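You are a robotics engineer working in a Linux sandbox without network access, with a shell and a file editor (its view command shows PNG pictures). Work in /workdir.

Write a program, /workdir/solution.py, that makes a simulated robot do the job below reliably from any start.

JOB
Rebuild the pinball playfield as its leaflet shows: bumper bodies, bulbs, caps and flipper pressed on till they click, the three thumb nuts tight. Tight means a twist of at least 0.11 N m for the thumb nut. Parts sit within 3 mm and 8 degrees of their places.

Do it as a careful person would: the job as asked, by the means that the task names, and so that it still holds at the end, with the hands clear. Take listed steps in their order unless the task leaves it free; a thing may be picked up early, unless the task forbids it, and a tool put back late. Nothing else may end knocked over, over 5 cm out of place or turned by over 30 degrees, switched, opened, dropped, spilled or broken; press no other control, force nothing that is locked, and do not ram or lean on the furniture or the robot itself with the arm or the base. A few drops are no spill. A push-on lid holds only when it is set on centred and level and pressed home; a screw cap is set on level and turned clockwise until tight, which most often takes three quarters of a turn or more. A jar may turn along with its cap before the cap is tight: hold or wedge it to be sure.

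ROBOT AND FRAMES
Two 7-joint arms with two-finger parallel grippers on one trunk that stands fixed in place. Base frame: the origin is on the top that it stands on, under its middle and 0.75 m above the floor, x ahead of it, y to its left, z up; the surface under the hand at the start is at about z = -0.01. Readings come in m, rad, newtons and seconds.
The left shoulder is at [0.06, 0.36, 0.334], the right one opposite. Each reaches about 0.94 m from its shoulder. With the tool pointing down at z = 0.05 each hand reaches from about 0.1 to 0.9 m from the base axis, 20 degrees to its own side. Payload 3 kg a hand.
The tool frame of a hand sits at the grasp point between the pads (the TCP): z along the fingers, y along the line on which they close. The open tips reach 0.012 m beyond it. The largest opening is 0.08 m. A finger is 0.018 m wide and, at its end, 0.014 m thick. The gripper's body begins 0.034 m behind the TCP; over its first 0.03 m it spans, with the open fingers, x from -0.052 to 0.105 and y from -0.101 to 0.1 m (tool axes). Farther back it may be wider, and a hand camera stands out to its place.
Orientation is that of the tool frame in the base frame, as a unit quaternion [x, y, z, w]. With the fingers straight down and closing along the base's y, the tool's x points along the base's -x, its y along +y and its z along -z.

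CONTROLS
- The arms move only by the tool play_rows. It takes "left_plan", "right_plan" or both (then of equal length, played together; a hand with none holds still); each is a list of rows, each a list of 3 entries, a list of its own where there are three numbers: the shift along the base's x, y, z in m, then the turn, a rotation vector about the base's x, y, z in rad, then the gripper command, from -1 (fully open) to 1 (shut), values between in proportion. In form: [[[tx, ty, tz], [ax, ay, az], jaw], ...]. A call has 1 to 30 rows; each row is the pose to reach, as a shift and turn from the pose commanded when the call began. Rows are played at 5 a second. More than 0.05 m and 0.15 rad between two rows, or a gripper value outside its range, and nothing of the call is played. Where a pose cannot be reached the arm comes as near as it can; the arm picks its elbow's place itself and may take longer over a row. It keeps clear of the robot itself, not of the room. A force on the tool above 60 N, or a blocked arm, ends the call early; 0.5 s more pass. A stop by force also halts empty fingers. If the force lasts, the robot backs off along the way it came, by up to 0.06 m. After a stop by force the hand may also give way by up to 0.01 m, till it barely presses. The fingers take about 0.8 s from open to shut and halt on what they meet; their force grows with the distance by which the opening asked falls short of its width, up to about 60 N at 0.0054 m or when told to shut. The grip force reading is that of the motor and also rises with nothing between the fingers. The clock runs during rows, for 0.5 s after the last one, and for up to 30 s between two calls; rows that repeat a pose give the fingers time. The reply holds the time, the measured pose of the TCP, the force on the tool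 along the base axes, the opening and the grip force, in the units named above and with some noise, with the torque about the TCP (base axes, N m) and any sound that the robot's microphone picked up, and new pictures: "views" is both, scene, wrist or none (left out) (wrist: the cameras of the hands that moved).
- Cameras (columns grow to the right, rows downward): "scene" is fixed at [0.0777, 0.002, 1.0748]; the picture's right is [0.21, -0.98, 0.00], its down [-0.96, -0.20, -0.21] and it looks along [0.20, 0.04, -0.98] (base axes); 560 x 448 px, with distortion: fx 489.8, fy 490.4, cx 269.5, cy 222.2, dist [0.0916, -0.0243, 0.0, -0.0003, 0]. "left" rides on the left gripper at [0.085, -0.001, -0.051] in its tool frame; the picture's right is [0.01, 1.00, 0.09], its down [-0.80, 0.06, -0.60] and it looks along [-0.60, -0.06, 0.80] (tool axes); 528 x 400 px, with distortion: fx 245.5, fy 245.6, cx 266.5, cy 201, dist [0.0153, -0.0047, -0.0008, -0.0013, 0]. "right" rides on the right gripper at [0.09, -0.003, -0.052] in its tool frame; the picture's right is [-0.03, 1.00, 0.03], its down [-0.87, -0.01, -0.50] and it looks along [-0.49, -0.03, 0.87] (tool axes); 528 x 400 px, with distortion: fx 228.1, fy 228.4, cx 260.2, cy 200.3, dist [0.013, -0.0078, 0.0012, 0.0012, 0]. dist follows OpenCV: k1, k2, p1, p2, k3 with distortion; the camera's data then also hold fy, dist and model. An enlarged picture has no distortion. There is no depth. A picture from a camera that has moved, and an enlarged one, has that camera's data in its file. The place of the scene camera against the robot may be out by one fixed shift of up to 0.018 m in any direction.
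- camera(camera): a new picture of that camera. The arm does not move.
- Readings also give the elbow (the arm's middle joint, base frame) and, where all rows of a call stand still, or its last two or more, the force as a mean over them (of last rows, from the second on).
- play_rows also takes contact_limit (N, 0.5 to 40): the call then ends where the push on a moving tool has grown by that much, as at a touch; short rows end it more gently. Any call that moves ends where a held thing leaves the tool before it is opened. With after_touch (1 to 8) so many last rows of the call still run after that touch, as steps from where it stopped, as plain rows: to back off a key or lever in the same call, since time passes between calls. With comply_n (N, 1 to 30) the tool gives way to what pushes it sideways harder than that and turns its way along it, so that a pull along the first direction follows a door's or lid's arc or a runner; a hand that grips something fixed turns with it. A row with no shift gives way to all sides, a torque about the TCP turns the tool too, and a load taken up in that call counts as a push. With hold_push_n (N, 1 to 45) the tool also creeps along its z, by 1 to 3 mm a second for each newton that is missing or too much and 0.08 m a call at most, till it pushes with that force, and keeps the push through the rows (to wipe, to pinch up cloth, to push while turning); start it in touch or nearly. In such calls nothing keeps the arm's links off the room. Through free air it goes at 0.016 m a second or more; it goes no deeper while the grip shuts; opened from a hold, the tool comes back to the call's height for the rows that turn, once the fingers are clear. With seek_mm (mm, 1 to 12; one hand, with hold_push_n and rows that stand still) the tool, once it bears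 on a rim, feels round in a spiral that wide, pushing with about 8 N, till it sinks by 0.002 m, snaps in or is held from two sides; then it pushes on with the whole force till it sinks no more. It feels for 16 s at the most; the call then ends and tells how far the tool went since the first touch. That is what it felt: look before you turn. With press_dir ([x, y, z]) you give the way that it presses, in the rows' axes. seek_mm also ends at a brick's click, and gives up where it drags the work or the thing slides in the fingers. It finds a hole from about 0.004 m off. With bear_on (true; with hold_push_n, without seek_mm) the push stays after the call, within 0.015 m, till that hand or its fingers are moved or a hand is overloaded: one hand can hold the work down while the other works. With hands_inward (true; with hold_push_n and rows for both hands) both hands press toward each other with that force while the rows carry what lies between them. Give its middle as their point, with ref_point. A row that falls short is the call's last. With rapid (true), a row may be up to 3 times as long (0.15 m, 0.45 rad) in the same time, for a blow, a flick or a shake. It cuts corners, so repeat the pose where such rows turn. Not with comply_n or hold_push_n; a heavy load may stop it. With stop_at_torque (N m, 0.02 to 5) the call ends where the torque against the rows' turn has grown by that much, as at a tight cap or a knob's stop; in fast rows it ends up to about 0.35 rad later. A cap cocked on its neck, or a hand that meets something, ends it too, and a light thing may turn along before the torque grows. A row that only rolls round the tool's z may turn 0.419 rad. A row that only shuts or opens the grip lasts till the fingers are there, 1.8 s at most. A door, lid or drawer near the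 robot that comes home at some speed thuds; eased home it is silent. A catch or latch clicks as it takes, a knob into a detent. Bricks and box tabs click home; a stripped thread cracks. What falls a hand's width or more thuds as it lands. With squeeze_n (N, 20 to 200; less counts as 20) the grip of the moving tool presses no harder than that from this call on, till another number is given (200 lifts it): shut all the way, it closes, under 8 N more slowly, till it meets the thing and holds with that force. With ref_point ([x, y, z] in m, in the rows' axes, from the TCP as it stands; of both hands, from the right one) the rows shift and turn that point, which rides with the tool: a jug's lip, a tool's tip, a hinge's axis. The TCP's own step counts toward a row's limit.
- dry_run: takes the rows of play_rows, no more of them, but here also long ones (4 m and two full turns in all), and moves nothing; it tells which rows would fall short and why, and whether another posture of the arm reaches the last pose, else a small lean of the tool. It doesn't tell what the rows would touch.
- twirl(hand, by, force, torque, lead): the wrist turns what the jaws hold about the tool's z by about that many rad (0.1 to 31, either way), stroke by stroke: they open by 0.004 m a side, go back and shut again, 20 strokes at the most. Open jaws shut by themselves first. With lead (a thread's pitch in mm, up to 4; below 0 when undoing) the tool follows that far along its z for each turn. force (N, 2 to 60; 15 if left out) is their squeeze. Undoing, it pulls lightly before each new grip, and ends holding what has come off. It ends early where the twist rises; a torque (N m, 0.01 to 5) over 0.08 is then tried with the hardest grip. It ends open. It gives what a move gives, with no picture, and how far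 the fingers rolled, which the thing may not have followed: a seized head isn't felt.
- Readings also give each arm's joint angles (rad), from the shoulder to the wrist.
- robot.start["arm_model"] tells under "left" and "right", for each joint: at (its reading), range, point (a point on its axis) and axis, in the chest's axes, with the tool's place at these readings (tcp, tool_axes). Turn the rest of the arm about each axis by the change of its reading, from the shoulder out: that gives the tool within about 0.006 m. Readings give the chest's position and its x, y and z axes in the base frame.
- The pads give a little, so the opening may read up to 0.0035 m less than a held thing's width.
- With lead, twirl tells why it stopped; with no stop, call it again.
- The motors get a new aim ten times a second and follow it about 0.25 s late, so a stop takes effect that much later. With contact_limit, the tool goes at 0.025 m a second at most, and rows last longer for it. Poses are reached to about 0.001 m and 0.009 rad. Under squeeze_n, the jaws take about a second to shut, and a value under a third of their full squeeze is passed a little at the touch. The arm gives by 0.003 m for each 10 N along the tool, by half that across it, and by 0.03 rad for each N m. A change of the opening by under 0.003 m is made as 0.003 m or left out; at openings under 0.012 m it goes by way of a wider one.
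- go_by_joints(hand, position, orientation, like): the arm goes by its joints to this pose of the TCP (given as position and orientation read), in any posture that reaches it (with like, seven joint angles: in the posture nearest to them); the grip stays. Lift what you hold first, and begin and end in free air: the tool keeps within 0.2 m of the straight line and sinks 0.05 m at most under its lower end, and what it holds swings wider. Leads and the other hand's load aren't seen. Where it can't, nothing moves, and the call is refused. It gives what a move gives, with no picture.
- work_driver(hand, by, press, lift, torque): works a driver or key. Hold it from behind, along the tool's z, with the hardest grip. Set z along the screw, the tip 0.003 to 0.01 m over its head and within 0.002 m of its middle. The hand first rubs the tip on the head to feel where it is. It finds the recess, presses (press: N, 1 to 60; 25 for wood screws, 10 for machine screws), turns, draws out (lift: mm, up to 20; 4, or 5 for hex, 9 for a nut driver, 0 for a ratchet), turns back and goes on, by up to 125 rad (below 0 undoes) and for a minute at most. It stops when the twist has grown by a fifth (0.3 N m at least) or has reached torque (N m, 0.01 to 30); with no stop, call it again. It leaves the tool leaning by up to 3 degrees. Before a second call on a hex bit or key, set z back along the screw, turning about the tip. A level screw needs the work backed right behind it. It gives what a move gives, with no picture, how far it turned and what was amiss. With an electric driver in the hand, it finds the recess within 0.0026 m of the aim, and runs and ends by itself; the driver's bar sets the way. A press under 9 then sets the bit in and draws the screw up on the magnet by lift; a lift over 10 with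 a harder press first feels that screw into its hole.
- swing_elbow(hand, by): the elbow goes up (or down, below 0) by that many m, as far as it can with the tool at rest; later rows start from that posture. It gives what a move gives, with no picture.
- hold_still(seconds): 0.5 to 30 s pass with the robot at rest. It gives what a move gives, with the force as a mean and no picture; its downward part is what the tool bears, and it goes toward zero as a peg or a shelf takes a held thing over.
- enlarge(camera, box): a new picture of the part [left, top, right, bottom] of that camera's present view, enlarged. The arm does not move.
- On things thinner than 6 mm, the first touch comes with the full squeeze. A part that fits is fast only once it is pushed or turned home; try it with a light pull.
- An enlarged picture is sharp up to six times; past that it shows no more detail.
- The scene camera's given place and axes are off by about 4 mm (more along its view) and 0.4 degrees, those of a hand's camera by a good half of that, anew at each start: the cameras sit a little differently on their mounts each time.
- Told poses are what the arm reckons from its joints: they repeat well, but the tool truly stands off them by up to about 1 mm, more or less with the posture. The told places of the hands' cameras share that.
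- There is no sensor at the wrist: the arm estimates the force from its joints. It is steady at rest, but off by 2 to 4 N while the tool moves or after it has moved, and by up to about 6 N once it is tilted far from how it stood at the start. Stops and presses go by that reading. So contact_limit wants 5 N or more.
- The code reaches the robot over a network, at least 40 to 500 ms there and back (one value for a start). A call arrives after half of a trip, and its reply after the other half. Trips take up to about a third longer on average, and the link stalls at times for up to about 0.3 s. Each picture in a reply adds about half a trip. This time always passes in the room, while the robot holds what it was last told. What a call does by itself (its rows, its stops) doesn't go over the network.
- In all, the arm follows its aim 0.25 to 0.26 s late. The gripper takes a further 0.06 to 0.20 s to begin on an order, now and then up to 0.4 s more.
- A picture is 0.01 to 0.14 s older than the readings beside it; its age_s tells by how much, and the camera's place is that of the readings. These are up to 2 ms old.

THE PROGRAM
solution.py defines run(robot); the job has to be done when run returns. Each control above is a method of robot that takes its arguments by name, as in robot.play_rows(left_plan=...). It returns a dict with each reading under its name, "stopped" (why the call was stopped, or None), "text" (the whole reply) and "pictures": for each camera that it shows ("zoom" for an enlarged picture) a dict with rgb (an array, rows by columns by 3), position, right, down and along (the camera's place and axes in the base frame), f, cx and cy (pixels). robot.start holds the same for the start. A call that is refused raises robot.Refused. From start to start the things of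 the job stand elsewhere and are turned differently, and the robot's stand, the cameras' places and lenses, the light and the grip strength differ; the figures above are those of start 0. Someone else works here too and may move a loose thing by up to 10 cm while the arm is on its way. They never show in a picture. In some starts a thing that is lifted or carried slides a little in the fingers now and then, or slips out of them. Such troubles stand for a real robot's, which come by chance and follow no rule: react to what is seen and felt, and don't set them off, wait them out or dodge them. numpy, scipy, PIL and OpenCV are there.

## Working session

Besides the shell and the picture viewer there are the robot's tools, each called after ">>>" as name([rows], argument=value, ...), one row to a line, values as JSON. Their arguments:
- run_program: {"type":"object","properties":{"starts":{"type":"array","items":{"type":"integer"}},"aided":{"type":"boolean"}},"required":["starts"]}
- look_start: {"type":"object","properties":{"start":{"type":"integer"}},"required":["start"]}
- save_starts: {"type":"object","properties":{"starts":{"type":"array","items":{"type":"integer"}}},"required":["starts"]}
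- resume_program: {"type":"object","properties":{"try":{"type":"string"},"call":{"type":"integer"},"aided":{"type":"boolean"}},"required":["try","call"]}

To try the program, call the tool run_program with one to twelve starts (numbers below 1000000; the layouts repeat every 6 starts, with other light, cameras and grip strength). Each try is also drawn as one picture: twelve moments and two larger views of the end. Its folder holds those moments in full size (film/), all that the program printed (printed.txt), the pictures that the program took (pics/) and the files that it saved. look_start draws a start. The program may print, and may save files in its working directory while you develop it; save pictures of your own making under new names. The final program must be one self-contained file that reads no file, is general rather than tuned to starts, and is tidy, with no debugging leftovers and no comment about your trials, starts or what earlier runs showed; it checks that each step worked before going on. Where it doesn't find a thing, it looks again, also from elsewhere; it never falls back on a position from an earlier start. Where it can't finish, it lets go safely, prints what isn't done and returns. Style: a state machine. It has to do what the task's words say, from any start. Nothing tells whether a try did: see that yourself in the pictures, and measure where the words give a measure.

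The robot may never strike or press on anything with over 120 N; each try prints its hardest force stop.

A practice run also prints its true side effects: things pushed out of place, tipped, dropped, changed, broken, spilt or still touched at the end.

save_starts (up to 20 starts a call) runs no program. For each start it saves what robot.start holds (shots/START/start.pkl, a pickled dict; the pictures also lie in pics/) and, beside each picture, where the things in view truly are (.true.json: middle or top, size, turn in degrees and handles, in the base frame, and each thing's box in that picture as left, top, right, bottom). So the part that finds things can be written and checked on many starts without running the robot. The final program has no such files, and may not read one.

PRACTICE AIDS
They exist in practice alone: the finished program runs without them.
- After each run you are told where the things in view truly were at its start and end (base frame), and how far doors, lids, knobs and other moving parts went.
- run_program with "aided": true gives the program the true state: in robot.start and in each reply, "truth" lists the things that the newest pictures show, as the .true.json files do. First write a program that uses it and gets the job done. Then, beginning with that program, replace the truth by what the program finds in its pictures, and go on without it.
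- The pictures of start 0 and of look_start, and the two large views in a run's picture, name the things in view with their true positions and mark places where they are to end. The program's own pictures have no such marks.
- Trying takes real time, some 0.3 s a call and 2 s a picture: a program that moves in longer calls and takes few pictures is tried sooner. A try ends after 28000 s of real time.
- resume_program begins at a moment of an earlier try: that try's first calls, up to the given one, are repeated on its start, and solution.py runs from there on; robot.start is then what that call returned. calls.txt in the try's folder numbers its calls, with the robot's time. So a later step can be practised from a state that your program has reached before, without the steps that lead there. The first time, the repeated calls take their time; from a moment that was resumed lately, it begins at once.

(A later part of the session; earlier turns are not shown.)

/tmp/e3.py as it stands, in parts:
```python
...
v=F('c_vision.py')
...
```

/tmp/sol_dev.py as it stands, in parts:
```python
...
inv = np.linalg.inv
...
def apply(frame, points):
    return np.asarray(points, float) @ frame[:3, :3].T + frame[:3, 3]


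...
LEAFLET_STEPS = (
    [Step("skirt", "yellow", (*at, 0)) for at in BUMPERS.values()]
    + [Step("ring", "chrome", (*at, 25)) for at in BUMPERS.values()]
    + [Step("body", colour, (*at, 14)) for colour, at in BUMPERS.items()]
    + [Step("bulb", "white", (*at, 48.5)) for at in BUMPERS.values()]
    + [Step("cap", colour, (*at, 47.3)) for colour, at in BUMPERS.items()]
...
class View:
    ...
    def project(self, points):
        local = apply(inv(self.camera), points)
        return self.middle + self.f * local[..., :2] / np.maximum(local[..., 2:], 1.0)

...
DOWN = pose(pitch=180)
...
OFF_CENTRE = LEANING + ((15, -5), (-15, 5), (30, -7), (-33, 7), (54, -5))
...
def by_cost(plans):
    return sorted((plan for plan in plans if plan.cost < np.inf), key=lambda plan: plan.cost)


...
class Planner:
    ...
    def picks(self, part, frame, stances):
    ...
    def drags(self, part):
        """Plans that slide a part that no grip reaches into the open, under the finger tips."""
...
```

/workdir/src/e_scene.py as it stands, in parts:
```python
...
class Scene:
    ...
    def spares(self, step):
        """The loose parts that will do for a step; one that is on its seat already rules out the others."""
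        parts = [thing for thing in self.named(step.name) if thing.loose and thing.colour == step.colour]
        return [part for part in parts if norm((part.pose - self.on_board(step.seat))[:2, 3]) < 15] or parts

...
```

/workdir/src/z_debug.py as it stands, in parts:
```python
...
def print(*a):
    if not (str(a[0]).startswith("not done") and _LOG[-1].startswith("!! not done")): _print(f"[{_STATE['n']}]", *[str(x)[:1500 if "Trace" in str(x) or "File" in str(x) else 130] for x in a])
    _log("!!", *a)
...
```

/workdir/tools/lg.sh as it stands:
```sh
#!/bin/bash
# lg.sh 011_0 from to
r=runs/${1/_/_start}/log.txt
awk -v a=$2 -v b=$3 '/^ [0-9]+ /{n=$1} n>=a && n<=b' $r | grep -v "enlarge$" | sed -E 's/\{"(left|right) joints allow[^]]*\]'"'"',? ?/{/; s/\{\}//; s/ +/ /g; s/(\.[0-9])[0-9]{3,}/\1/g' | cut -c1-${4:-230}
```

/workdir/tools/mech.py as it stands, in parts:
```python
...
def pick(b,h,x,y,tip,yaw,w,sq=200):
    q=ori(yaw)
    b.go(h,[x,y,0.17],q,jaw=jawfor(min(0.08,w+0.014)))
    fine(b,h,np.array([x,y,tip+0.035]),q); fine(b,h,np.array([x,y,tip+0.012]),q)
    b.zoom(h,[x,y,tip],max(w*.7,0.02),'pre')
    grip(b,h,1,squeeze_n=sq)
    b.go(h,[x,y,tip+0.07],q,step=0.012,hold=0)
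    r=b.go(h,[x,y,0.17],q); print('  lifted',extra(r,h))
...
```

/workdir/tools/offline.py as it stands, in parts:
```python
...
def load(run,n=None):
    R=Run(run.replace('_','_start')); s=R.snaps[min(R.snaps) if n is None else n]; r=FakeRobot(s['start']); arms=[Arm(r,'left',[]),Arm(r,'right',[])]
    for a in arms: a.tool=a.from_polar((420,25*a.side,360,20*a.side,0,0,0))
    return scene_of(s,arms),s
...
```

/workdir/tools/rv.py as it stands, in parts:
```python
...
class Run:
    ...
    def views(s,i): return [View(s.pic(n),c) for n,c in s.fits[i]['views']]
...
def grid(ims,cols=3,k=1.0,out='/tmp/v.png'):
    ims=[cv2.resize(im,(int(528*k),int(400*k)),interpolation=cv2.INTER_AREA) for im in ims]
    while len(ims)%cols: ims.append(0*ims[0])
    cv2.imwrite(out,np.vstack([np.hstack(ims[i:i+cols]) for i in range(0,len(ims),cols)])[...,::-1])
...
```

```bash
cd /workdir; sed -i "s/s\/\\\\{\\\\}\/\/;/s\/\\\\{.head pan[^}]*\\\\}\/\/; s\/\\\\{\\\\}\/\/;/" tools/lg.sh; tail -1 tools/lg.sh; for r in 023_start38 022_start20 018_start20 018_start26; do echo $r; grep -A14 "== choose yellow skirt at (17" runs/$r/log.txt | grep -E "dry|plan|go_by" | cut -c1-170; done; grep -c "head pan" runs/023_start*/log.txt | tr '\n' ' '; grep -h "dry .*fall short" runs/02[23]_*/log.txt | sed -E 's/.*row [0-9]+: ([^;]*);.*rad(.*)/\1 \2/' | cut -c1-90 | sort | uniq -c
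```

```text
awk -v a=$2 -v b=$3 '/^ [0-9]+ /{n=$1} n>=a && n<=b' $r | grep -v "enlarge$" | sed -E 's/\{"(left|right) joints allow[^]]*\]'"'"',? ?/{/; s/\{.head pan[^}]*\}//; s/\{\}//; s/ +/ /g; s/(\.[0-9])[0-9]{3,}/\1/g' | cut -c1-${4:-230}
023_start38
 102 dry right hand would fall short: row 7, 8, 9, 10 (row 7: the arm would meet the other arm; short by 0.038 m and 0.349 rad; another posture of the arm reaches the las
 103 dry right hand would fall short: row 8 (row 8: the arm would meet the robot's body; short by 0.034 m and 0.0 rad; another posture of the arm reaches the last pose)
 104 dry right hand would fall short: row 8 (row 8: the arm would meet the robot's body; short by 0.034 m and 0.0 rad; another posture of the arm reaches the last pose)
 105 dry every row is in reach
   plan 18.6 right MOUNT [190.47 357.08  20.08 169.23 -33.     0.  ] [410.67  54.65  62.02  55.47 -33.     0.  ] cpu 2.6
 127 dry every row is in reach
   plan 4.5 right MOUNT [271.35 123.26  60.71  10.7   -0.37   0.08] [411.9   56.44  61.05  10.47  -0.     0.  ] cpu 3.9
022_start20
 100 dry right hand would fall short: row 7, 8, 9, 10 (row 7: the arm would meet the other arm; short by 0.038 m and 0.349 rad; another posture of the arm reaches the las
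 101 dry right hand would fall short: row 8 (row 8: the arm would meet the robot's body; short by 0.034 m and 0.0 rad; another posture of the arm reaches the last pose)
 102 dry right hand would fall short: row 7, 8, 9 (row 7: the arm would meet the robot's body; short by 0.004 m and 0.035 rad; another posture of the arm reaches the last
 103 dry every row is in reach
   plan 17.5 right SET DOWN [190.   357.07  17.26 154.13 -33.    -0.  ] [288.75 119.95  59.16  40.61 -33.    -0.  ] cpu 2.7
 122 dry every row is in reach
   plan 3.6 right MOUNT [289.58 120.87  58.94  10.65  -0.43   0.17] [411.23  56.61  58.2   10.61  -0.     0.  ] cpu 0.3
018_start20
 124 dry right hand would fall short: row 7, 8, 9, 10 (row 7: the arm would meet the other arm; short by 0.038 m and 0.349 rad; another posture of the arm reaches the las
 125 dry right hand would fall short: row 8 (row 8: the arm would meet the robot's body; short by 0.034 m and 0.0 rad; another posture of the arm reaches the last pose)
 126 dry right hand would fall short: row 7, 8, 9 (row 7: the arm would meet the robot's body; short by 0.005 m and 0.035 rad; another posture of the arm reaches the last
 127 dry every row is in reach
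   plan 17.5 right SET DOWN [189.67 356.2   17.26 154.26 -33.09   0.07] [288.78 119.93  59.21  40.61 -33.     0.  ] cpu 2.2
 146 dry every row is in reach
   plan 4.5 right MOUNT [290.29 121.28  58.35  10.5   -0.1    0.01] [411.31  56.58  58.24  10.61  -0.     0.  ] cpu 3.6
018_start26
 140 dry right hand would fall short: row 8 (row 8: the arm would meet the robot's body; short by 0.033 m and 0.0 rad; another posture of the arm reaches the last pose)
 141 dry right hand would fall short: row 7, 8, 9 (row 7: the arm would meet the other arm; short by 0.042 m and 0.244 rad; another posture of the arm reaches the last po
 142 dry right hand would fall short: row 8 (row 8: the arm would meet the robot's body; short by 0.033 m and 0.0 rad; another posture of the arm reaches the last pose)
 143 dry right hand would fall short: row 7, 8, 9 (row 7: the arm would meet the other arm; short by 0.025 m and 0.105 rad; another posture of the arm reaches the last po
 144 dry every row is in reach
   plan 21.3 right SET DOWN [189.3  356.39  20.31 154.05 -33.03   0.09] [288.84 120.22  62.3   40.53 -33.     0.  ] cpu 2.2
 162 dry every row is in reach
   plan 10.6 right MOUNT [226.16 335.01  19.32 171.24 -15.1    0.04] [410.56  55.9   61.25  55.53 -15.     0.  ] cpu 2.5
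runs/023_start29/log.txt:0 runs/023_start30/log.txt:0 runs/023_start31/log.txt:0 runs/023_start32/log.txt:90 runs/023_start33/log.txt:0 runs/023_start34/log.txt:0 runs/023_start35/log.txt:0 runs/023_start36/log.txt:0 runs/023_start37/log.txt:0 runs/023_start38/log.txt:497 runs/023_start39/log.txt:0 runs/023_start40/log.txt:0      19 the arm would meet the other arm ; another posture of the arm reaches the last pose)
      1 the arm would meet the other arm ; no clear posture reaches the last pose from here; it do
      7 the arm would meet the robot's body ; another posture of the arm reaches the last pose)
```

View /workdir/runs/023_start32/film.png

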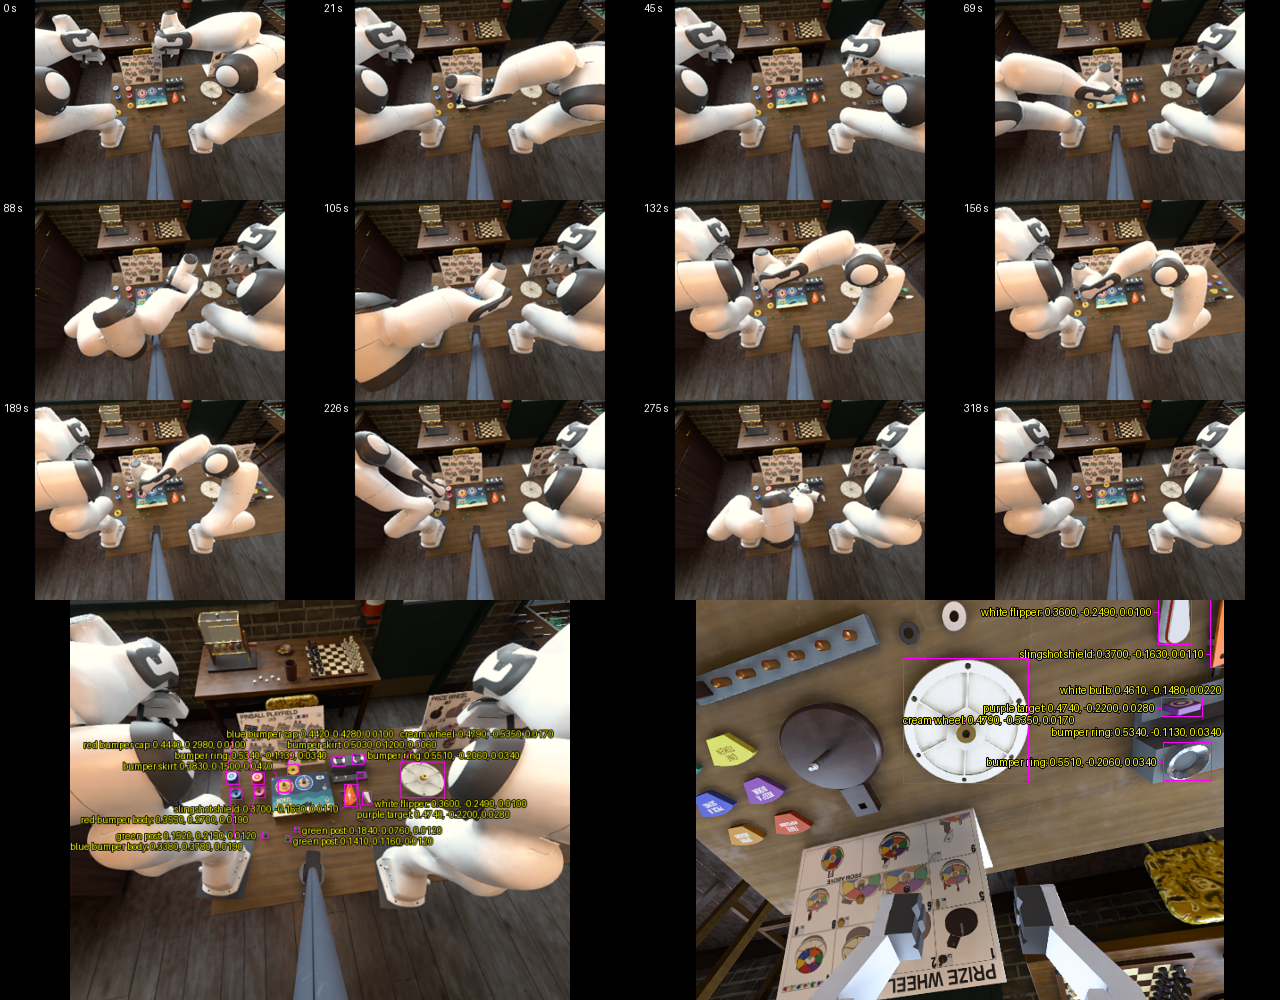

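```bash
cd /workdir; tools/lg.sh 023_31 455 490 200 | grep -vE "dry every" | head -70; grep "passed its" runs/023_start31/log.txt | cut -c1-150; python3 tools/st.py 023_31 | grep -E "skirt|target" | cut -c1-220
```

```text
 455 t640.5 play_ r (15, [-27.6, 280.5, -231.8]) P [413.5, -256.1, 128.8] F [-2.5, -1.1, 1.3] w 22.1 
 fit#133 target 0.75 [ 413.15 -256.86 10.21 -92.91 -0.11 0.02] d [-0.41 -0.29 -0.19 -0.11 -0.02 0.47]
 457 t642.7 play_ r (6, [-0.4, -0.7, -67.4]) P [412.8, -257.0, 61.6] F [-2.8, 1.1, 1.0] w 22.1 
 fit#134 target 0.92 [ 413.45 -256.64 10.55 -93.76 -0.45 -0.36] d [-0.13 -1.15 0.15 -0.43 0.39 -0.38]
 459 t643.9 play_ r (1, [0.9, 0.6, -6.7]) P [413.8, -257.4, 54.8] F [-3.3, 0.9, 0.8] w 22.1 
== grip purple target at (95, 70) (after call 459)
 460 t645.1 play_ r (3, [-0.1, 1.0, -10.8]) {'contact_limit': 9} P [413.6, -255.8, 44.0] F [-2.8, -0.5, 2.0] w 22.1 
 461 t646.4 play_ r (2, [0.0, 0.0, 0.0]) {'squeeze_n': 200} P [413.6, -255.7, 44.0] F [-1.5, 0.1, -0.3] w 8.1 
 462 t647.8 play_ r (4, [0.0, 0.0, 18.0]) {'contact_limit': 40} P [413.4, -255.8, 62.1] F [-0.8, 2.0, -1.9] w 8.1 
 463 t648.7 play_ r (1, [0.0, 0.0, 0.3]) P [413.5, -255.7, 62.0] F [-0.9, 2.1, -1.7] w 8.1 
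== carry purple target at (95, 70) (after call 463)
 464 t651.5 play_ r (10, [13.1, 206.8, 98.9]) P [426.9, -48.5, 161.3] F [-3.7, -0.3, 0.0] w 8.1 
 fit#135 target 0.84 [ -0.32 0.05 -33.45 -179.51 0.86 0.4 ] d [ 0.11 0.14 0.02 -0.55 -0.58 0.43]
 held True [-0.11 0.14 -0.02 0.55 -0.58 -0.43]
== align purple target at (95, 70) (after call 465)
 466 t654.1 play_ r (6, [0.1, -0.3, -66.7]) P [427.2, -49.5, 94.5] F [-1.9, 2.1, 0.3] w 8.1 
 467 t655.3 play_ r (3, [-0.2, 0.7, -11.9]) {'contact_limit': 8} P [426.9, -48.7, 82.2] F [-0.9, -0.2, 0.3] w 7.8 
 fit#136 target 0.89 [ 1.7 0.07 -36.73 -179.68 11.04 0.19] d [-3.55 0.06 0.88 -0.34 12.16 0.17]
 held True [ -0.34 -0.02 3.46 -0.28 -10.17 0.14]
 fit#137 playfield 0.89 [367.19 43.37 30.95 -93.58 -0.06 -0.02] d [ 0.14 0.44 0.04 -0.06 0.02 0.03]
 470 t657.7 play_ r (3, [0.5, 4.9, -0.5]) P [427.0, -44.2, 81.6] F [-0.8, -0.1, 0.8] w 7.8 
 471 t658.8 play_ r (2, [0.4, 0.4, -1.9]) P [428.3, -43.6, 80.2] F [-2.2, -0.7, 1.4] w 7.8 
 off [-0.35 0.95 12.78 0.22 0.21 0.01]
== insert purple target at (95, 70) (after call 471)
== sink_in purple target at (95, 70) (after call 471)
 472 t660.3 play_ r (4, [0.0, 0.0, -7.8]) {'contact_limit': 8} P [427.4, -42.8, 77.0] F [-1.8, 0.5, 2.5] w 7.8 STOP stopped in row 4 (right hand): contact
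 473 t662.5 play_ r (8, [0.0, 0.0, 0.0]) {'hold_push_n': 12, 'press_dir': [-0.0, -0.0, -1.0]} P [427.8, -42.6, 77.0] F [-4.7, 0.7, 12.4] w 7.8 
 474 t670.7 play_ r (8, [0.0, 0.0, 0.0]) {'hold_push_n': 12, 'press_dir': [-0.0, -0.0, -1.0], 'seek_mm': 2.5} P [426.4, -41.2, 71.9] F [-0.8, -1.7, 4.5] w 7.8 {'the right tool went since the first tou
 off [-3.49 -0.28 4.38 0.52 1.55 1.26]
!! insert: the target stopped 4 mm above its place
== recover purple target at (95, 70) (after call 474)
 475 t673.8 play_ r (12, [0.0, 0.0, 89.5]) P [426.3, -41.3, 161.6] F [-1.9, 2.2, -1.6] w 7.8 
== carry purple target at (95, 70) (after call 475)
 476 t675.4 play_ r (5, [0.3, -7.6, -0.7]) P [426.7, -48.5, 160.8] F [-3.0, -0.6, 0.6] w 7.8 
 fit#138 target 0.73 [ 3.97 0.45 -41.7 -179.45 17.41 -0.17] d [-2.3 0.36 -0.34 0.02 5.79 0.52]
 held True [-0.04 0.08 1.18 -0.16 5.85 0.21]
== carry purple target at (95, 70) (after call 477)
 478 t677.6 play_ r (4, [0.3, 1.5, 4.6]) P [427.1, -47.7, 165.1] F [-2.5, 3.0, 0.8] w 7.8 
 fit#139 target 0.78 [ 4.6 0.49 -41.83 -179.48 17.9 -0.05] d [-3.55 0.25 0.54 0.06 4.47 0.46]
 held True [ 0.33 0.07 0.93 -0.13 2.37 0.18]
== align purple target at (95, 70) (after call 479)
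 480 t680.3 play_ r (6, [-0.2, -0.1, -65.0]) P [426.7, -47.5, 99.5] F [-2.2, 2.3, 2.1] w 7.8 
 481 t681.5 play_ r (3, [0.2, -0.3, -11.4]) {'contact_limit': 8} P [427.0, -47.7, 88.7] F [-2.8, 0.0, 2.6] w 7.8 
 fit#140 target 0.82 [ 2.11 0.41 -40.19 -179.26 10.06 -0.22] d [-1.1 0.14 0.19 0.19 6.58 0.7 ]
 held True [ 0. -0.13 0. -0.22 1.48 0.21]
 fit#141 playfield 0.90 [367.4 43.42 31.03 -93.58 -0.05 -0.02] d [ 0.34 0.49 0.11 -0.05 0.02 0.03]
 484 t683.7 play_ r (3, [0.0, -0.3, -4.4]) P [427.5, -47.8, 84.0] F [-3.4, 1.0, 2.5] w 0.0 STOP stopped in row 3 (right hand): the held thing left the tool; the commanded pose is now the measured one
!! align: the target has slipped out of the fingers
== recover purple target at (95, 70) (after call 484)
 485 t685.6 play_ r (6, [0.0, 0.0, 45.1]) P [426.9, -47.7, 128.8] F [-1.1, 0.7, -1.5] w 0.0 
== look_again purple target at (95, 70) (after call 485)
 487 t688.2 play_ r (6, [0.2, 12.9, 123.7]) P [427.5, -34.6, 253.7] F [0.2, 3.5, -1.1] w 79.6 
== choose purple target at (95, 70) (after call 487)
== find_lost_part purple target at (95, 70) (after call 487)
 489 t689.8 play_ r (4, [-0.4, -0.2, -1.2]) P [427.6, -34.6, 252.1] F [-0.6, 3.0, -0.1] w 79.6 
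 378 t532.1 play_ l (8, [0.0, 0.0, 0.0]) {'hold_push_n': 45, 'press_dir': [-0.15586764991207466, 0.14788800277648398, -0.9766444667050899]} P [415.6, 
31 skirt 77 !carry: the skirt has slipped out of t
31 skirt 104 hand .87(.1 .2 -.4 0 -.7 -.4) sin(.2 0 .5) seat .89(0 .2 .4 .3 .1 -.1)
31 skirt 130 !carry: the skirt has slipped out of t
31 skirt 156 hand .86(0 .2 -.2 0 -.1 -1.1) sin(0 .5 0) seat .88(-.3 .3 .3 -.2 0 -.1)
31 target 454 hand .84(-.1 .1 0 .6 -.6 -.4) hand .89(-.3 0 3.5 -.3 -10.2 .1) SEEK sin(-3.5 -.3 4.4) !insert: the target stopped 4 mm above hand .73(0 .1 1.2 -.2 5.8 .2) hand .78(.3 .1 .9 -.1 2.4 .2) !align: the target ha
31 target 534 seat .91(-.9 -.2 .3 -.3 .6 -.4)
```

```bash
cd /workdir; tools/lg.sh 023_30 560 574 180 | grep -vE "dry every"; tools/lg.sh 023_30 586 600 180 | grep -E "plan|play"; echo; tools/lg.sh 023_29 640 690 170 | grep -vE "dry every|play_" | head -40
```

```text
 560 t749.6 play_ r (3, [0.0, 0.0, 25.0]) P [323.1, -18.5, 75.8] F [0.8, -0.9, -0.1] w 20.3 
== verify green post at (70, -72) (after call 560)
 fit#130 post 0.85 [ 323.45 -17.4 28.43 -122.99 -0.19 -0.02] d [ 0.58 0.27 -0.43 -0.14 0.08 0. ]
 seated [-0.51 0.34 -0.43 -0. -0.16 0.01]
== choose orange shield at (88, -30) (after call 561)
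 562 t754.8 play_ r (21, [117.6, -518.9, 284.2]) P [440.7, -536.9, 360.1] F [-0.5, 0.1, -1.6] w 20.3 
 plan 2.3 left MOUNT [ 339.24 -178.93 12.63 176.98 0. -0. ] [336.46 -36.62 66.48 177.03 -0. 0. ] cpu 0.1
== approach orange shield at (88, -30) (after call 563)
 564 t761.5 play_ l (27, [-101.3, -716.1, -231.9]) P [338.9, -178.8, 127.9] F [-0.8, 0.8, 1.7] w 67.3 
 fit#131 shield 0.95 [ 364.69 -180.12 0.24 -92.95 -0.41 0.21] d [-0.36 -0.29 0.66 -0.42 -0.19 0.07]
 566 t764.2 play_ l (9, [-0.3, -0.4, -102.8]) P [338.9, -179.1, 24.7] F [-1.9, -0.6, 2.5] w 67.3 
 fit#132 shield 0.84 [ 364.74 -180.25 0.38 -92.99 -0.07 0.08] d [-0.31 -0.43 0.8 -0.07 -0.07 0.03]
 568 t765.3 play_ l (1, [-0.7, -0.2, -6.6]) P [338.6, -179.2, 18.8] F [-1.5, -1.3, 1.2] w 67.3 
== grip orange shield at (88, -30) (after call 568)
 569 t766.3 play_ l (2, [-0.4, -0.1, -6.2]) {'contact_limit': 9} P [337.6, -180.0, 13.1] F [-1.0, -0.4, 1.8] w 67.3 
 570 t767.7 play_ l (2, [0.0, 0.0, 0.0]) {'squeeze_n': 200} P [337.7, -178.7, 12.0] F [-2.9, 7.6, 1.3] w 57.1 
 571 t769.7 play_ l (2, [0.0, 0.0, 0.0]) P [337.6, -178.7, 11.9] F [-0.6, -1.3, 1.1] w 63.2 
 572 t770.9 play_ l (3, [0.0, 0.0, 25.0]) P [337.9, -179.9, 36.8] F [-1.0, 0.7, 0.9] w 63.2 
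!! grip: the fingers did not get the shield free
== recover orange shield at (88, -30) (after call 572)
 573 t773.9 play_ l (12, [0.0, 0.0, 91.7]) P [337.8, -179.0, 129.0] F [-1.5, 0.7, -1.0] w 63.2 
== look_again orange shield at (88, -30) (after call 573)
 plan 1.7 left MOUNT [ 338.9 -179.1 12.63 177. -0. 0. ] [336.46 -36.62 66.48 177.03 -0. 0. ] cpu 0.0
 588 t791.0 play_ l (14, [-38.8, -31.8, -43.5]) P [338.8, -179.3, 128.4] F [-0.5, 0.1, 2.6] w 68.0 
 590 t793.8 play_ l (9, [-0.2, -0.0, -103.3]) P [337.9, -178.9, 24.8] F [-0.2, 0.8, -0.6] w 68.0 
 592 t794.9 play_ l (1, [0.6, -0.5, -6.7]) P [338.4, -180.1, 18.1] F [-0.5, -0.3, 2.0] w 68.0 
 593 t795.9 play_ l (2, [0.1, 0.7, -5.5]) {'contact_limit': 9} P [338.9, -178.3, 12.5] F [-1.8, -0.5, 2.1] w 68.0 
 594 t797.8 play_ l (2, [0.0, 0.0, 0.0]) {'squeeze_n': 200} P [338.9, -178.7, 12.6] F [-1.7, -1.7, 1.1] w 52.9 
 595 t799.2 play_ l (4, [0.0, 0.0, 18.0]) {'contact_limit': 40} P [338.9, -178.4, 30.9] F [-1.8, 0.5, -0.7] w 52.9 
 596 t800.0 play_ l (1, [0.0, 0.0, 0.0]) P [338.7, -178.5, 30.7] F [-2.0, 0.6, -0.7] w 52.9 
 597 t802.5 play_ l (9, [-1.9, 142.0, 98.8]) P [336.9, -36.6, 129.4] F [0.7, -0.4, 0.7] w 52.9 
 599 t804.4 play_ l (3, [-0.4, 0.3, -34.2]) P [337.2, -36.6, 95.5] F [-2.3, -0.2, 2.2] w 52.9 
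 600 t805.8 play_ l (4, [-0.7, 0.3, -12.3]) {'contact_limit': 8} P [335.6, -36.5, 82.9] F [0.2, -0.5, 1.7] w 52.9 

 641 t1206.9 twirl l {'by': 12.5, 'force': 20, 'torque': 0.16, 'lead': 1.0} P [321.1, -95.9, 80.6] F [-3.0, -0.4, 0.1] w 28.4 {'fingers rolled': '12.566', 'strokes': '6'}
 643 t1220.2 twirl l {'by': 12.5, 'force': 20, 'torque': 0.16, 'lead': 1.0} P [321.1, -95.9, 81.2] F [-2.1, -0.2, -2.1] w 28.4 {'fingers rolled': '0.209', 'strokes': '2'}
== verify brass nut at (107, -52) (after call 645)
 fit#159 nut 0.91 [321.37 -95.54 65.21 -79.44 0.29 -0.03] d [ 0. 0.35 -0.13 0.32 0.06 0. ]
 seated [-0.38 0.07 -0.13 0. 0.32 -0. ]
== choose brass nut at (70, -72) (after call 646)
!! choose: no hand can take the nut
== recover brass nut at (70, -72) (after call 647)
== choose brass nut at (70, -72) (after call 648)
== find_lost_part brass nut at (70, -72) (after call 648)
 fit#160 nut 0.99 [262.57 -78.87 -10.51 -93.25 -0.43 0.93] d [ 0.18 -0.11 -0.21 -0.5 -0.9 1.19]
 fit#161 nut 1.00 [262.29 -78.62 -10.28 -92.8 -0.01 -0. ] d [-0.05 -0.12 0.02 -0.01 0. 1.63]
 fit#162 nut 0.94 [261.62 -77.67 -8.58 -91.95 0.03 -0.01] d [ 0.02 0.22 -0.3 0.04 0. 0.85]
 fit#163 nut 0.92 [262.18 -78.68 -10.57 -91.62 0. -0.03] d [ 0.56 -1.01 -1.99 -0.03 0.03 0.33]
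 fit#164 nut 0.99 [262.3 -78.64 -10.54 -91.63 -0.01 -0.02] d [ 0.12 0.04 0.02 -0.02 -0.01 -0. ]
 fit#165 nut 0.94 [262.08 -78.69 -10.52 -91.63 0.01 0.03] d [-0.1 -0.01 0.04 0.01 -0.06 -0.01]
 fit#166 nut 0.93 [262.13 -78.71 -10.57 -91.58 -0.12 -0.25] d [ 0.16 -0.17 -0.37 -0.17 0.35 0.53]
 fit#167 nut 1.00 [262.25 -78.67 -10.54 -91.58 -0.17 -0.22] d [ 0.12 0.04 0.02 -0.05 -0.03 -0. ]
 fit#168 nut 0.94 [261.99 -78.49 -10.14 -40.28 -0.01 0.05] d [-0.55 1.32 3.74 1.16 1.93 -1.44]
 fit#169 nut 0.93 [262.11 -78.72 -10.57 -40.29 0.16 -0.39] d [ 0.17 -0.2 -0.42 -0.22 0.41 -0.01]
 fit#170 nut 0.99 [262.22 -78.68 -10.54 -40.28 0.15 -0.37] d [ 0.11 0.04 0.03 0. -0.01 0.01]
 fit#171 nut 0.92 [262. -78.73 -10.52 -40.29 0.14 -0.31] d [-0.12 -0.01 0.05 0.04 -0.07 0. ]
 fit#172 nut 0.72 [ 262.18 -78.7 3.02 87.42 -0.19 -179.79] d [ 0.16 -0.16 -0.39 0.02 0.11 1.03]
 fit#173 nut 0.76 [ 262.31 -78.66 2.83 87.42 -0.19 -179.73] d [ 0.13 0.04 -0.18 0.01 0.06 -0.01]
 fit#174 nut 0.81 [ 262.09 -78.74 3.06 87.43 -0.33 -179.74] d [-0.1 -0.02 0.04 0.14 0.04 0. ]
 fit#175 nut 0.73 [262.2 -78.69 3.09 178.19 -0.6 179.74] d [ 0.17 -0.23 -0.41 -1.27 -0.19 0.43]
 fit#176 nut 0.75 [262.34 -78.64 2.89 178.19 -0.6 179.82] d [ 0.13 0.05 -0.2 -0.08 0. -0. ]
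 fit#177 nut 0.78 [262.1 -78.72 3.1 178.2 -0.62 179.67] d [-0.1 -0.01 0.01 0.07 0.01 0.01]
 fit#178 nut 0.23 [257.1 -76.31 24.86 163.62 -70.13 11.17] d [ 1.43 0.1 -4.04 -1.11 0.05 -0.46]
 fit#179 nut 0.20 [257.1 -76.17 24.85 163.61 -70.15 11.1 ] d [-0. 0.13 -0.02 0.03 0.01 -0.08]
 fit#180 nut 0.28 [257.09 -76.31 24.88 163.61 -70.16 11.19] d [-0.01 -0. 0.02 0. 0.02 0. ]
== choose brass nut at (70, -72) (after call 658)
 plan 30.1 left SET DOWN [253.19 -78.43 6.63 178.37 29.97 -0.01] [ 311.37 89.3 49.91 -139.44 30. 0. ] cpu 1.1
== approach brass nut at (70, -72) (after call 659)
 fit#181 nut 0.91 [260.73 -78.33 -10.58 -91.62 0.04 -0.02] d [ 0.22 -0.13 -0.02 0.03 -0.02 -0. ]
 fit#182 nut 0.57 [260.48 -78.31 -10.62 -91.62 -0.01 -0.02] d [-0.02 -0.1 -0.05 -0.01 -0.01 -0. ]
== grip brass nut at (70, -72) (after call 664)
== carry brass nut at (70, -72) (after call 668)
 fit#183 nut 0.92 [ 0.31 0.61 -20.24 90.11 -0.08 -30.4 ] d [ 0.41 -0.15 0.01 0.26 -0.69 -0. ]
 held True [ 0.33 0.55 0.15 -0.12 -0.68 -0. ]
```

```bash
cd /workdir; grep -h "slipped" runs/01[1-8]_*/printed.txt runs/02[23]_*/printed.txt | sed -E 's/^\[[0-9]+\] //' | sort | uniq -c; for r in runs/01[48]_* runs/02[23]_*; do awk -v r=$r '/^== /{s=$3" "$4} /held True/{gsub(/[][]/," "); if (($3^2+$4^2+$5^2)>4 || $7^2>25) print r, s, $3,$4,$5,$6,$7,$8}' $r/log.txt; done | cut -c6- | head -50; cd tools; cat > t_.py <<'E'
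from offline import *
for n in (646,658):
  sc,s=load('023_29',n); P=Planner(sc,LEAFLET_STEPS[18],sc.arms[0],[]); part=sc.spares(P.step)[0]
  print(six(inv(sc.board.pose)@part.pose).round(1), sc.scale)
  for p in by_cost(P.picks(part,part.pose,OFF_CENTRE)): print(round(p.cost,1),p.arm.name,six(inv(sc.board.pose)@p.pick@DOWN).round(),p.opening)
  print(len(by_cost(P.drags(part))))
  st=[(a,b) for a in (15,22,30,38,45,54,-15,-25,-33) for b in (0,-3,-5,-7,3,5,7) if a*b<=0]
  for x in st:
    q=by_cost(P.picks(part,part.pose,[x]))
    if q: print(x,len(q),round(q[0].cost-abs(x[0])/5-abs(x[1]),1),q[0].arm.name,end='; ')
  print()
E
python3 t_.py
```

```text
      1 align: the target has slipped out of the fingers
      3 carry: the skirt has slipped out of the fingers
      1 carry: the target has slipped out of the fingers
014_start12 white bulb -1.94 0.75 -2.01 0.02 1.71 0.
014_start13 white bulb -2.01 0.11 -1.55 -2.7 2.47 -0.13
014_start15 white bulb -3.38 0.28 2.26 0.03 1.14 0.
014_start16 white bulb -2.82 0.63 1.69 -0.38 0.58 -0.02
018_start17 white bulb -1.57 0.04 1.55 0.34 1.21 0.
018_start20 yellow skirt 0.98 -0.47 -0.27 0.16 10.17 -0.47
018_start21 white bulb -1.96 0.3 1.75 0.47 1.09 0.03
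018_start26 white flipper -3.89 0.15 -0.3 0.44 0.9 -0.49
018_start27 white bulb -2.59 0.37 1.4 0.61 1.36 0.03
018_start28 yellow skirt -0.2 0.53 4.04 0.41 0.23 -2.97
018_start28 white bulb -2.57 0.25 1.62 0.75 0.94 0.01
022_start21 white bulb -3.11 -0.12 1.64 3.53 0.91 -0.19
023_start31 blue body 0.03 0.08 3.52 -0.11 0.49 0.
023_start31 purple target -0.34 -0.02 3.46 -0.28 -10.17 0.14
023_start31 purple target -0.04 0.08 1.18 -0.16 5.85 0.21
023_start32 yellow skirt -0.1 -0.19 -0.56 0.06 -7.9 -0.39
023_start38 yellow skirt 1.01 -0. -0.17 0.3 10.55 -0.37
[ 101.5 -114.4  -43.1    0.9   -0.    -0.1] 1.0753955867995861
0
(22, -7) 1 15.9 right; (-25, 7) 1 8.6 left; 
[ 102.4 -115.5  -43.3    2.8    0.    -0. ] 1.0753955867995861
23.8 left [ 103. -125.  -26.  -87.   30.   -0.] 32.35712056239255
0
(30, -7) 1 10.8 left; (38, -7) 1 9.9 left; (-25, 7) 1 8.6 left; 
```

```bash
cd /workdir; python3 tools/rv.py 023_29 160r 161r 163r 181r 182r 023_35 $(grep -A8 "== approach brass" runs/023_start35/log.txt | grep -oE "fit#[0-9]+" | tail -3 | head -1 | cut -c5-)r cols=3 k=0.8; for r in runs/02[23]_*; do grep -A3 "== choose brass" $r/log.txt | grep -E "plan" | grep -v "plan [0-3]\." | sed "s|^|$r|" | tr -s ' ' | cut -c6-110; done
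```

```text
022_start19 plan 12.0 right SET DOWN [245.8 -13.44 9.77 -0.9 -14.92 -0.05] [307.09 112.05 47.1 -3.54 -15.
022_start21 plan 23.0 left SET DOWN [270.08 -60.84 7.98 -6.13 -15. -0. ] [336.77 80.22 47.23 20.31 -15. 0
022_start22 plan 7.3 right MOUNT [ 238.28 13.57 7.45 -167.66 -0. -0. ] [297.31 -12.67 77.26 178.45 0. 0. 
022_start23 plan 30.7 left SET DOWN [254.52 -78.31 7.43 177.05 30.09 0.09] [ 311.77 89.28 50.52 -139.36 3
022_start25 plan 12.0 right SET DOWN [245.44 -12.42 9.69 -3.21 -15. 0. ] [306.38 112.18 46.98 -3.5 -15. 0
023_start29 plan 30.1 left SET DOWN [253.19 -78.43 6.63 178.37 29.97 -0.01] [ 311.37 89.3 49.91 -139.44 3
023_start31 plan 12.0 right SET DOWN [244.95 -13.19 9.27 -0.74 -14.98 0.05] [306.84 112.17 46.57 -3.61 -1
023_start33 plan 22.9 left SET DOWN [270.42 -59.54 8.65 -10.99 -15. 0. ] [336.51 80.95 47.89 20.41 -15. 0
023_start34 plan 10.2 left MOUNT [239.36 13.69 7.21 15.44 0. -0. ] [297.47 -12.89 77.08 -16.62 -0. -0. ] 
023_start35 plan 29.0 left SET DOWN [252.5 -77.98 7.75 -4.72 -33.06 -0.04] [328.44 83.53 50.74 25.82 -33.
023_start37 plan 12.0 right SET DOWN [244.84 -12.61 9.3 -5.39 -15. -0. ] [306.54 111.95 46.58 -3.59 -15. 
023_start39 plan 24.8 left SET DOWN [268.58 -59.45 9.29 170.58 30.11 0.12] [ 337.17 75.36 48.67 -129.77 3
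023_start40 plan 5.2 left MOUNT [238.59 13.94 7.38 14.54 -0. -0. ] [297.76 -13.09 77.26 -1.31 -0. -0. ] c
```

View /tmp/v.png

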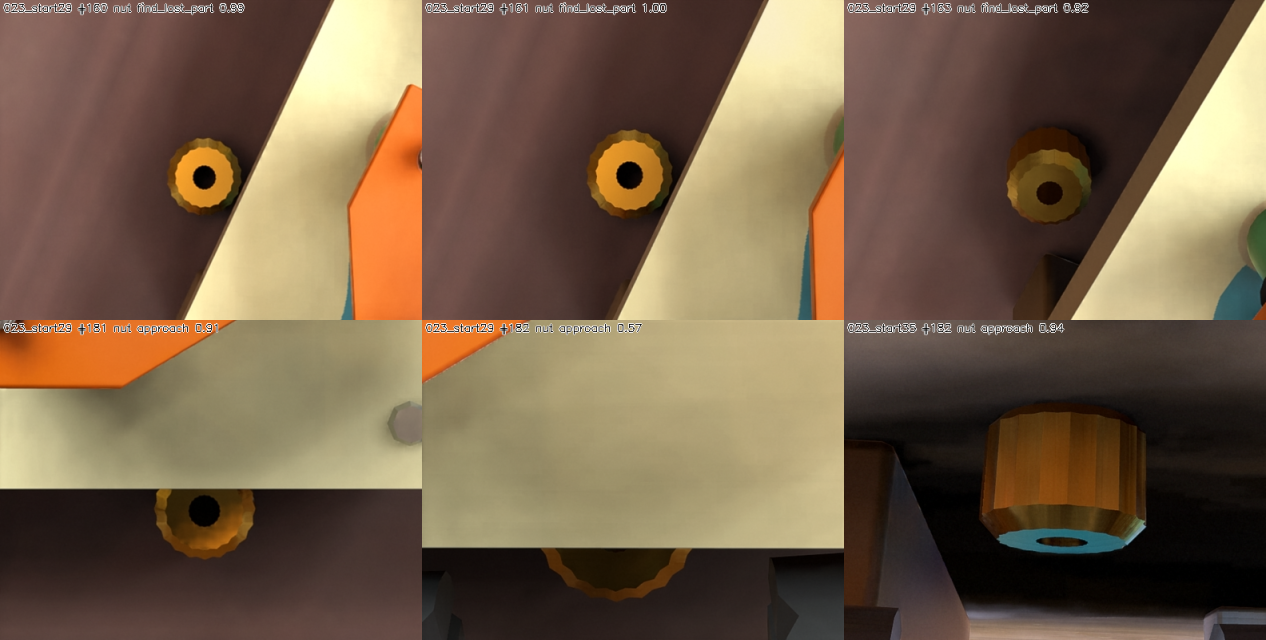

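```bash
cd /workdir; rm -rf /tmp/src_023; cp -r src /tmp/src_023; cd tools; cat > t_.py <<'E'
from offline import *
# draw candidate rails on pictures that show them
ims=[]
for run,i in (('023_start29',163),('023_start35',182)):
    R=Run(run); f=R.fits[i]; v=R.views(i)[-1]; s=R.snaps[max(R.snaps)]; S=s['scale']
    im=v.rgb.copy()
    for x in (110,113,116):
        p=v.project(apply(s['board'],S*np.array([(x,-100,-12),(x,-100,-40),(x,-80,-40)]))).round().astype(np.int32); cv2.polylines(im,[p],False,(0,255,0))
    p=v.project(apply(s['board'],S*np.array([(113,-100,-40),(135,-100,-40)]))).round().astype(np.int32); cv2.polylines(im,[p],False,(255,0,0))
    ims.append(cv2.convertScaleAbs(im,alpha=1.8))
grid(ims,2)
E
python3 t_.py; sed -n 1,40p maps.py | head -20
```

```text
from rv import *
COL=dict(yellow=(230,210,0),red=(220,0,0),blue=(0,60,230),purple=(150,0,200),green=(0,170,60),orange=(255,120,0),brass=(170,120,20),white=(90,90,90),chrome=(0,160,160))
def scene_of(s,arms=None):
    sc=Scene(s['board'],s['scale'],arms); sh=dict(sc.shapes,leaflet=Shape(LEAFLET,(),s['leaflet']),tray=Shape(TRAY,(),sc.scale))
    sc.things+=[Thing(n,sh[n],T,c,l) for n,T,c,l in s['things']]; sc.pick_up_places=s.get('places') or [np.r_[t.centre[:2],sc.table] for t in sc.things if t.loose and t.name not in TRAY_SLOTS]; return sc
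def top(sc,k=.55):
    im=np.full((int(720*k),int(1100*k),3),255,np.uint8)
    px=lambda P:np.round(np.c_[550-P[:,1],680-P[:,0]]*k).astype(np.int32)
    for t in sc.things:
        for so in t.shape.solids:
            cv2.polylines(im,[cv2.convexHull(px(apply(t.pose,so.reshape(-1,3))))],True,COL.get(t.colour,(150,150,150)),1 if not t.colour else 2)
    for y in(360,-360):
        for r in(75,285): cv2.circle(im,tuple(px(np.array([[60,y]]))[0].tolist()),int(r*k),(200,200,255),1)
    cv2.circle(im,tuple(px(np.array([[0,0]]))[0].tolist()),int(55*k),(0,0,0),1)
    return im
if __name__=='__main__':
    ims=[]
    for a in sys.argv[1:]:
        R=Run(a.replace('_','_start')); s=R.snaps[min(R.snaps)]; im=top(scene_of(s)); cv2.putText(im,a,(5,15),0,.5,(0,0,0)); ims.append(im)
    while len(ims)%2: ims.append(0*ims[0])
```

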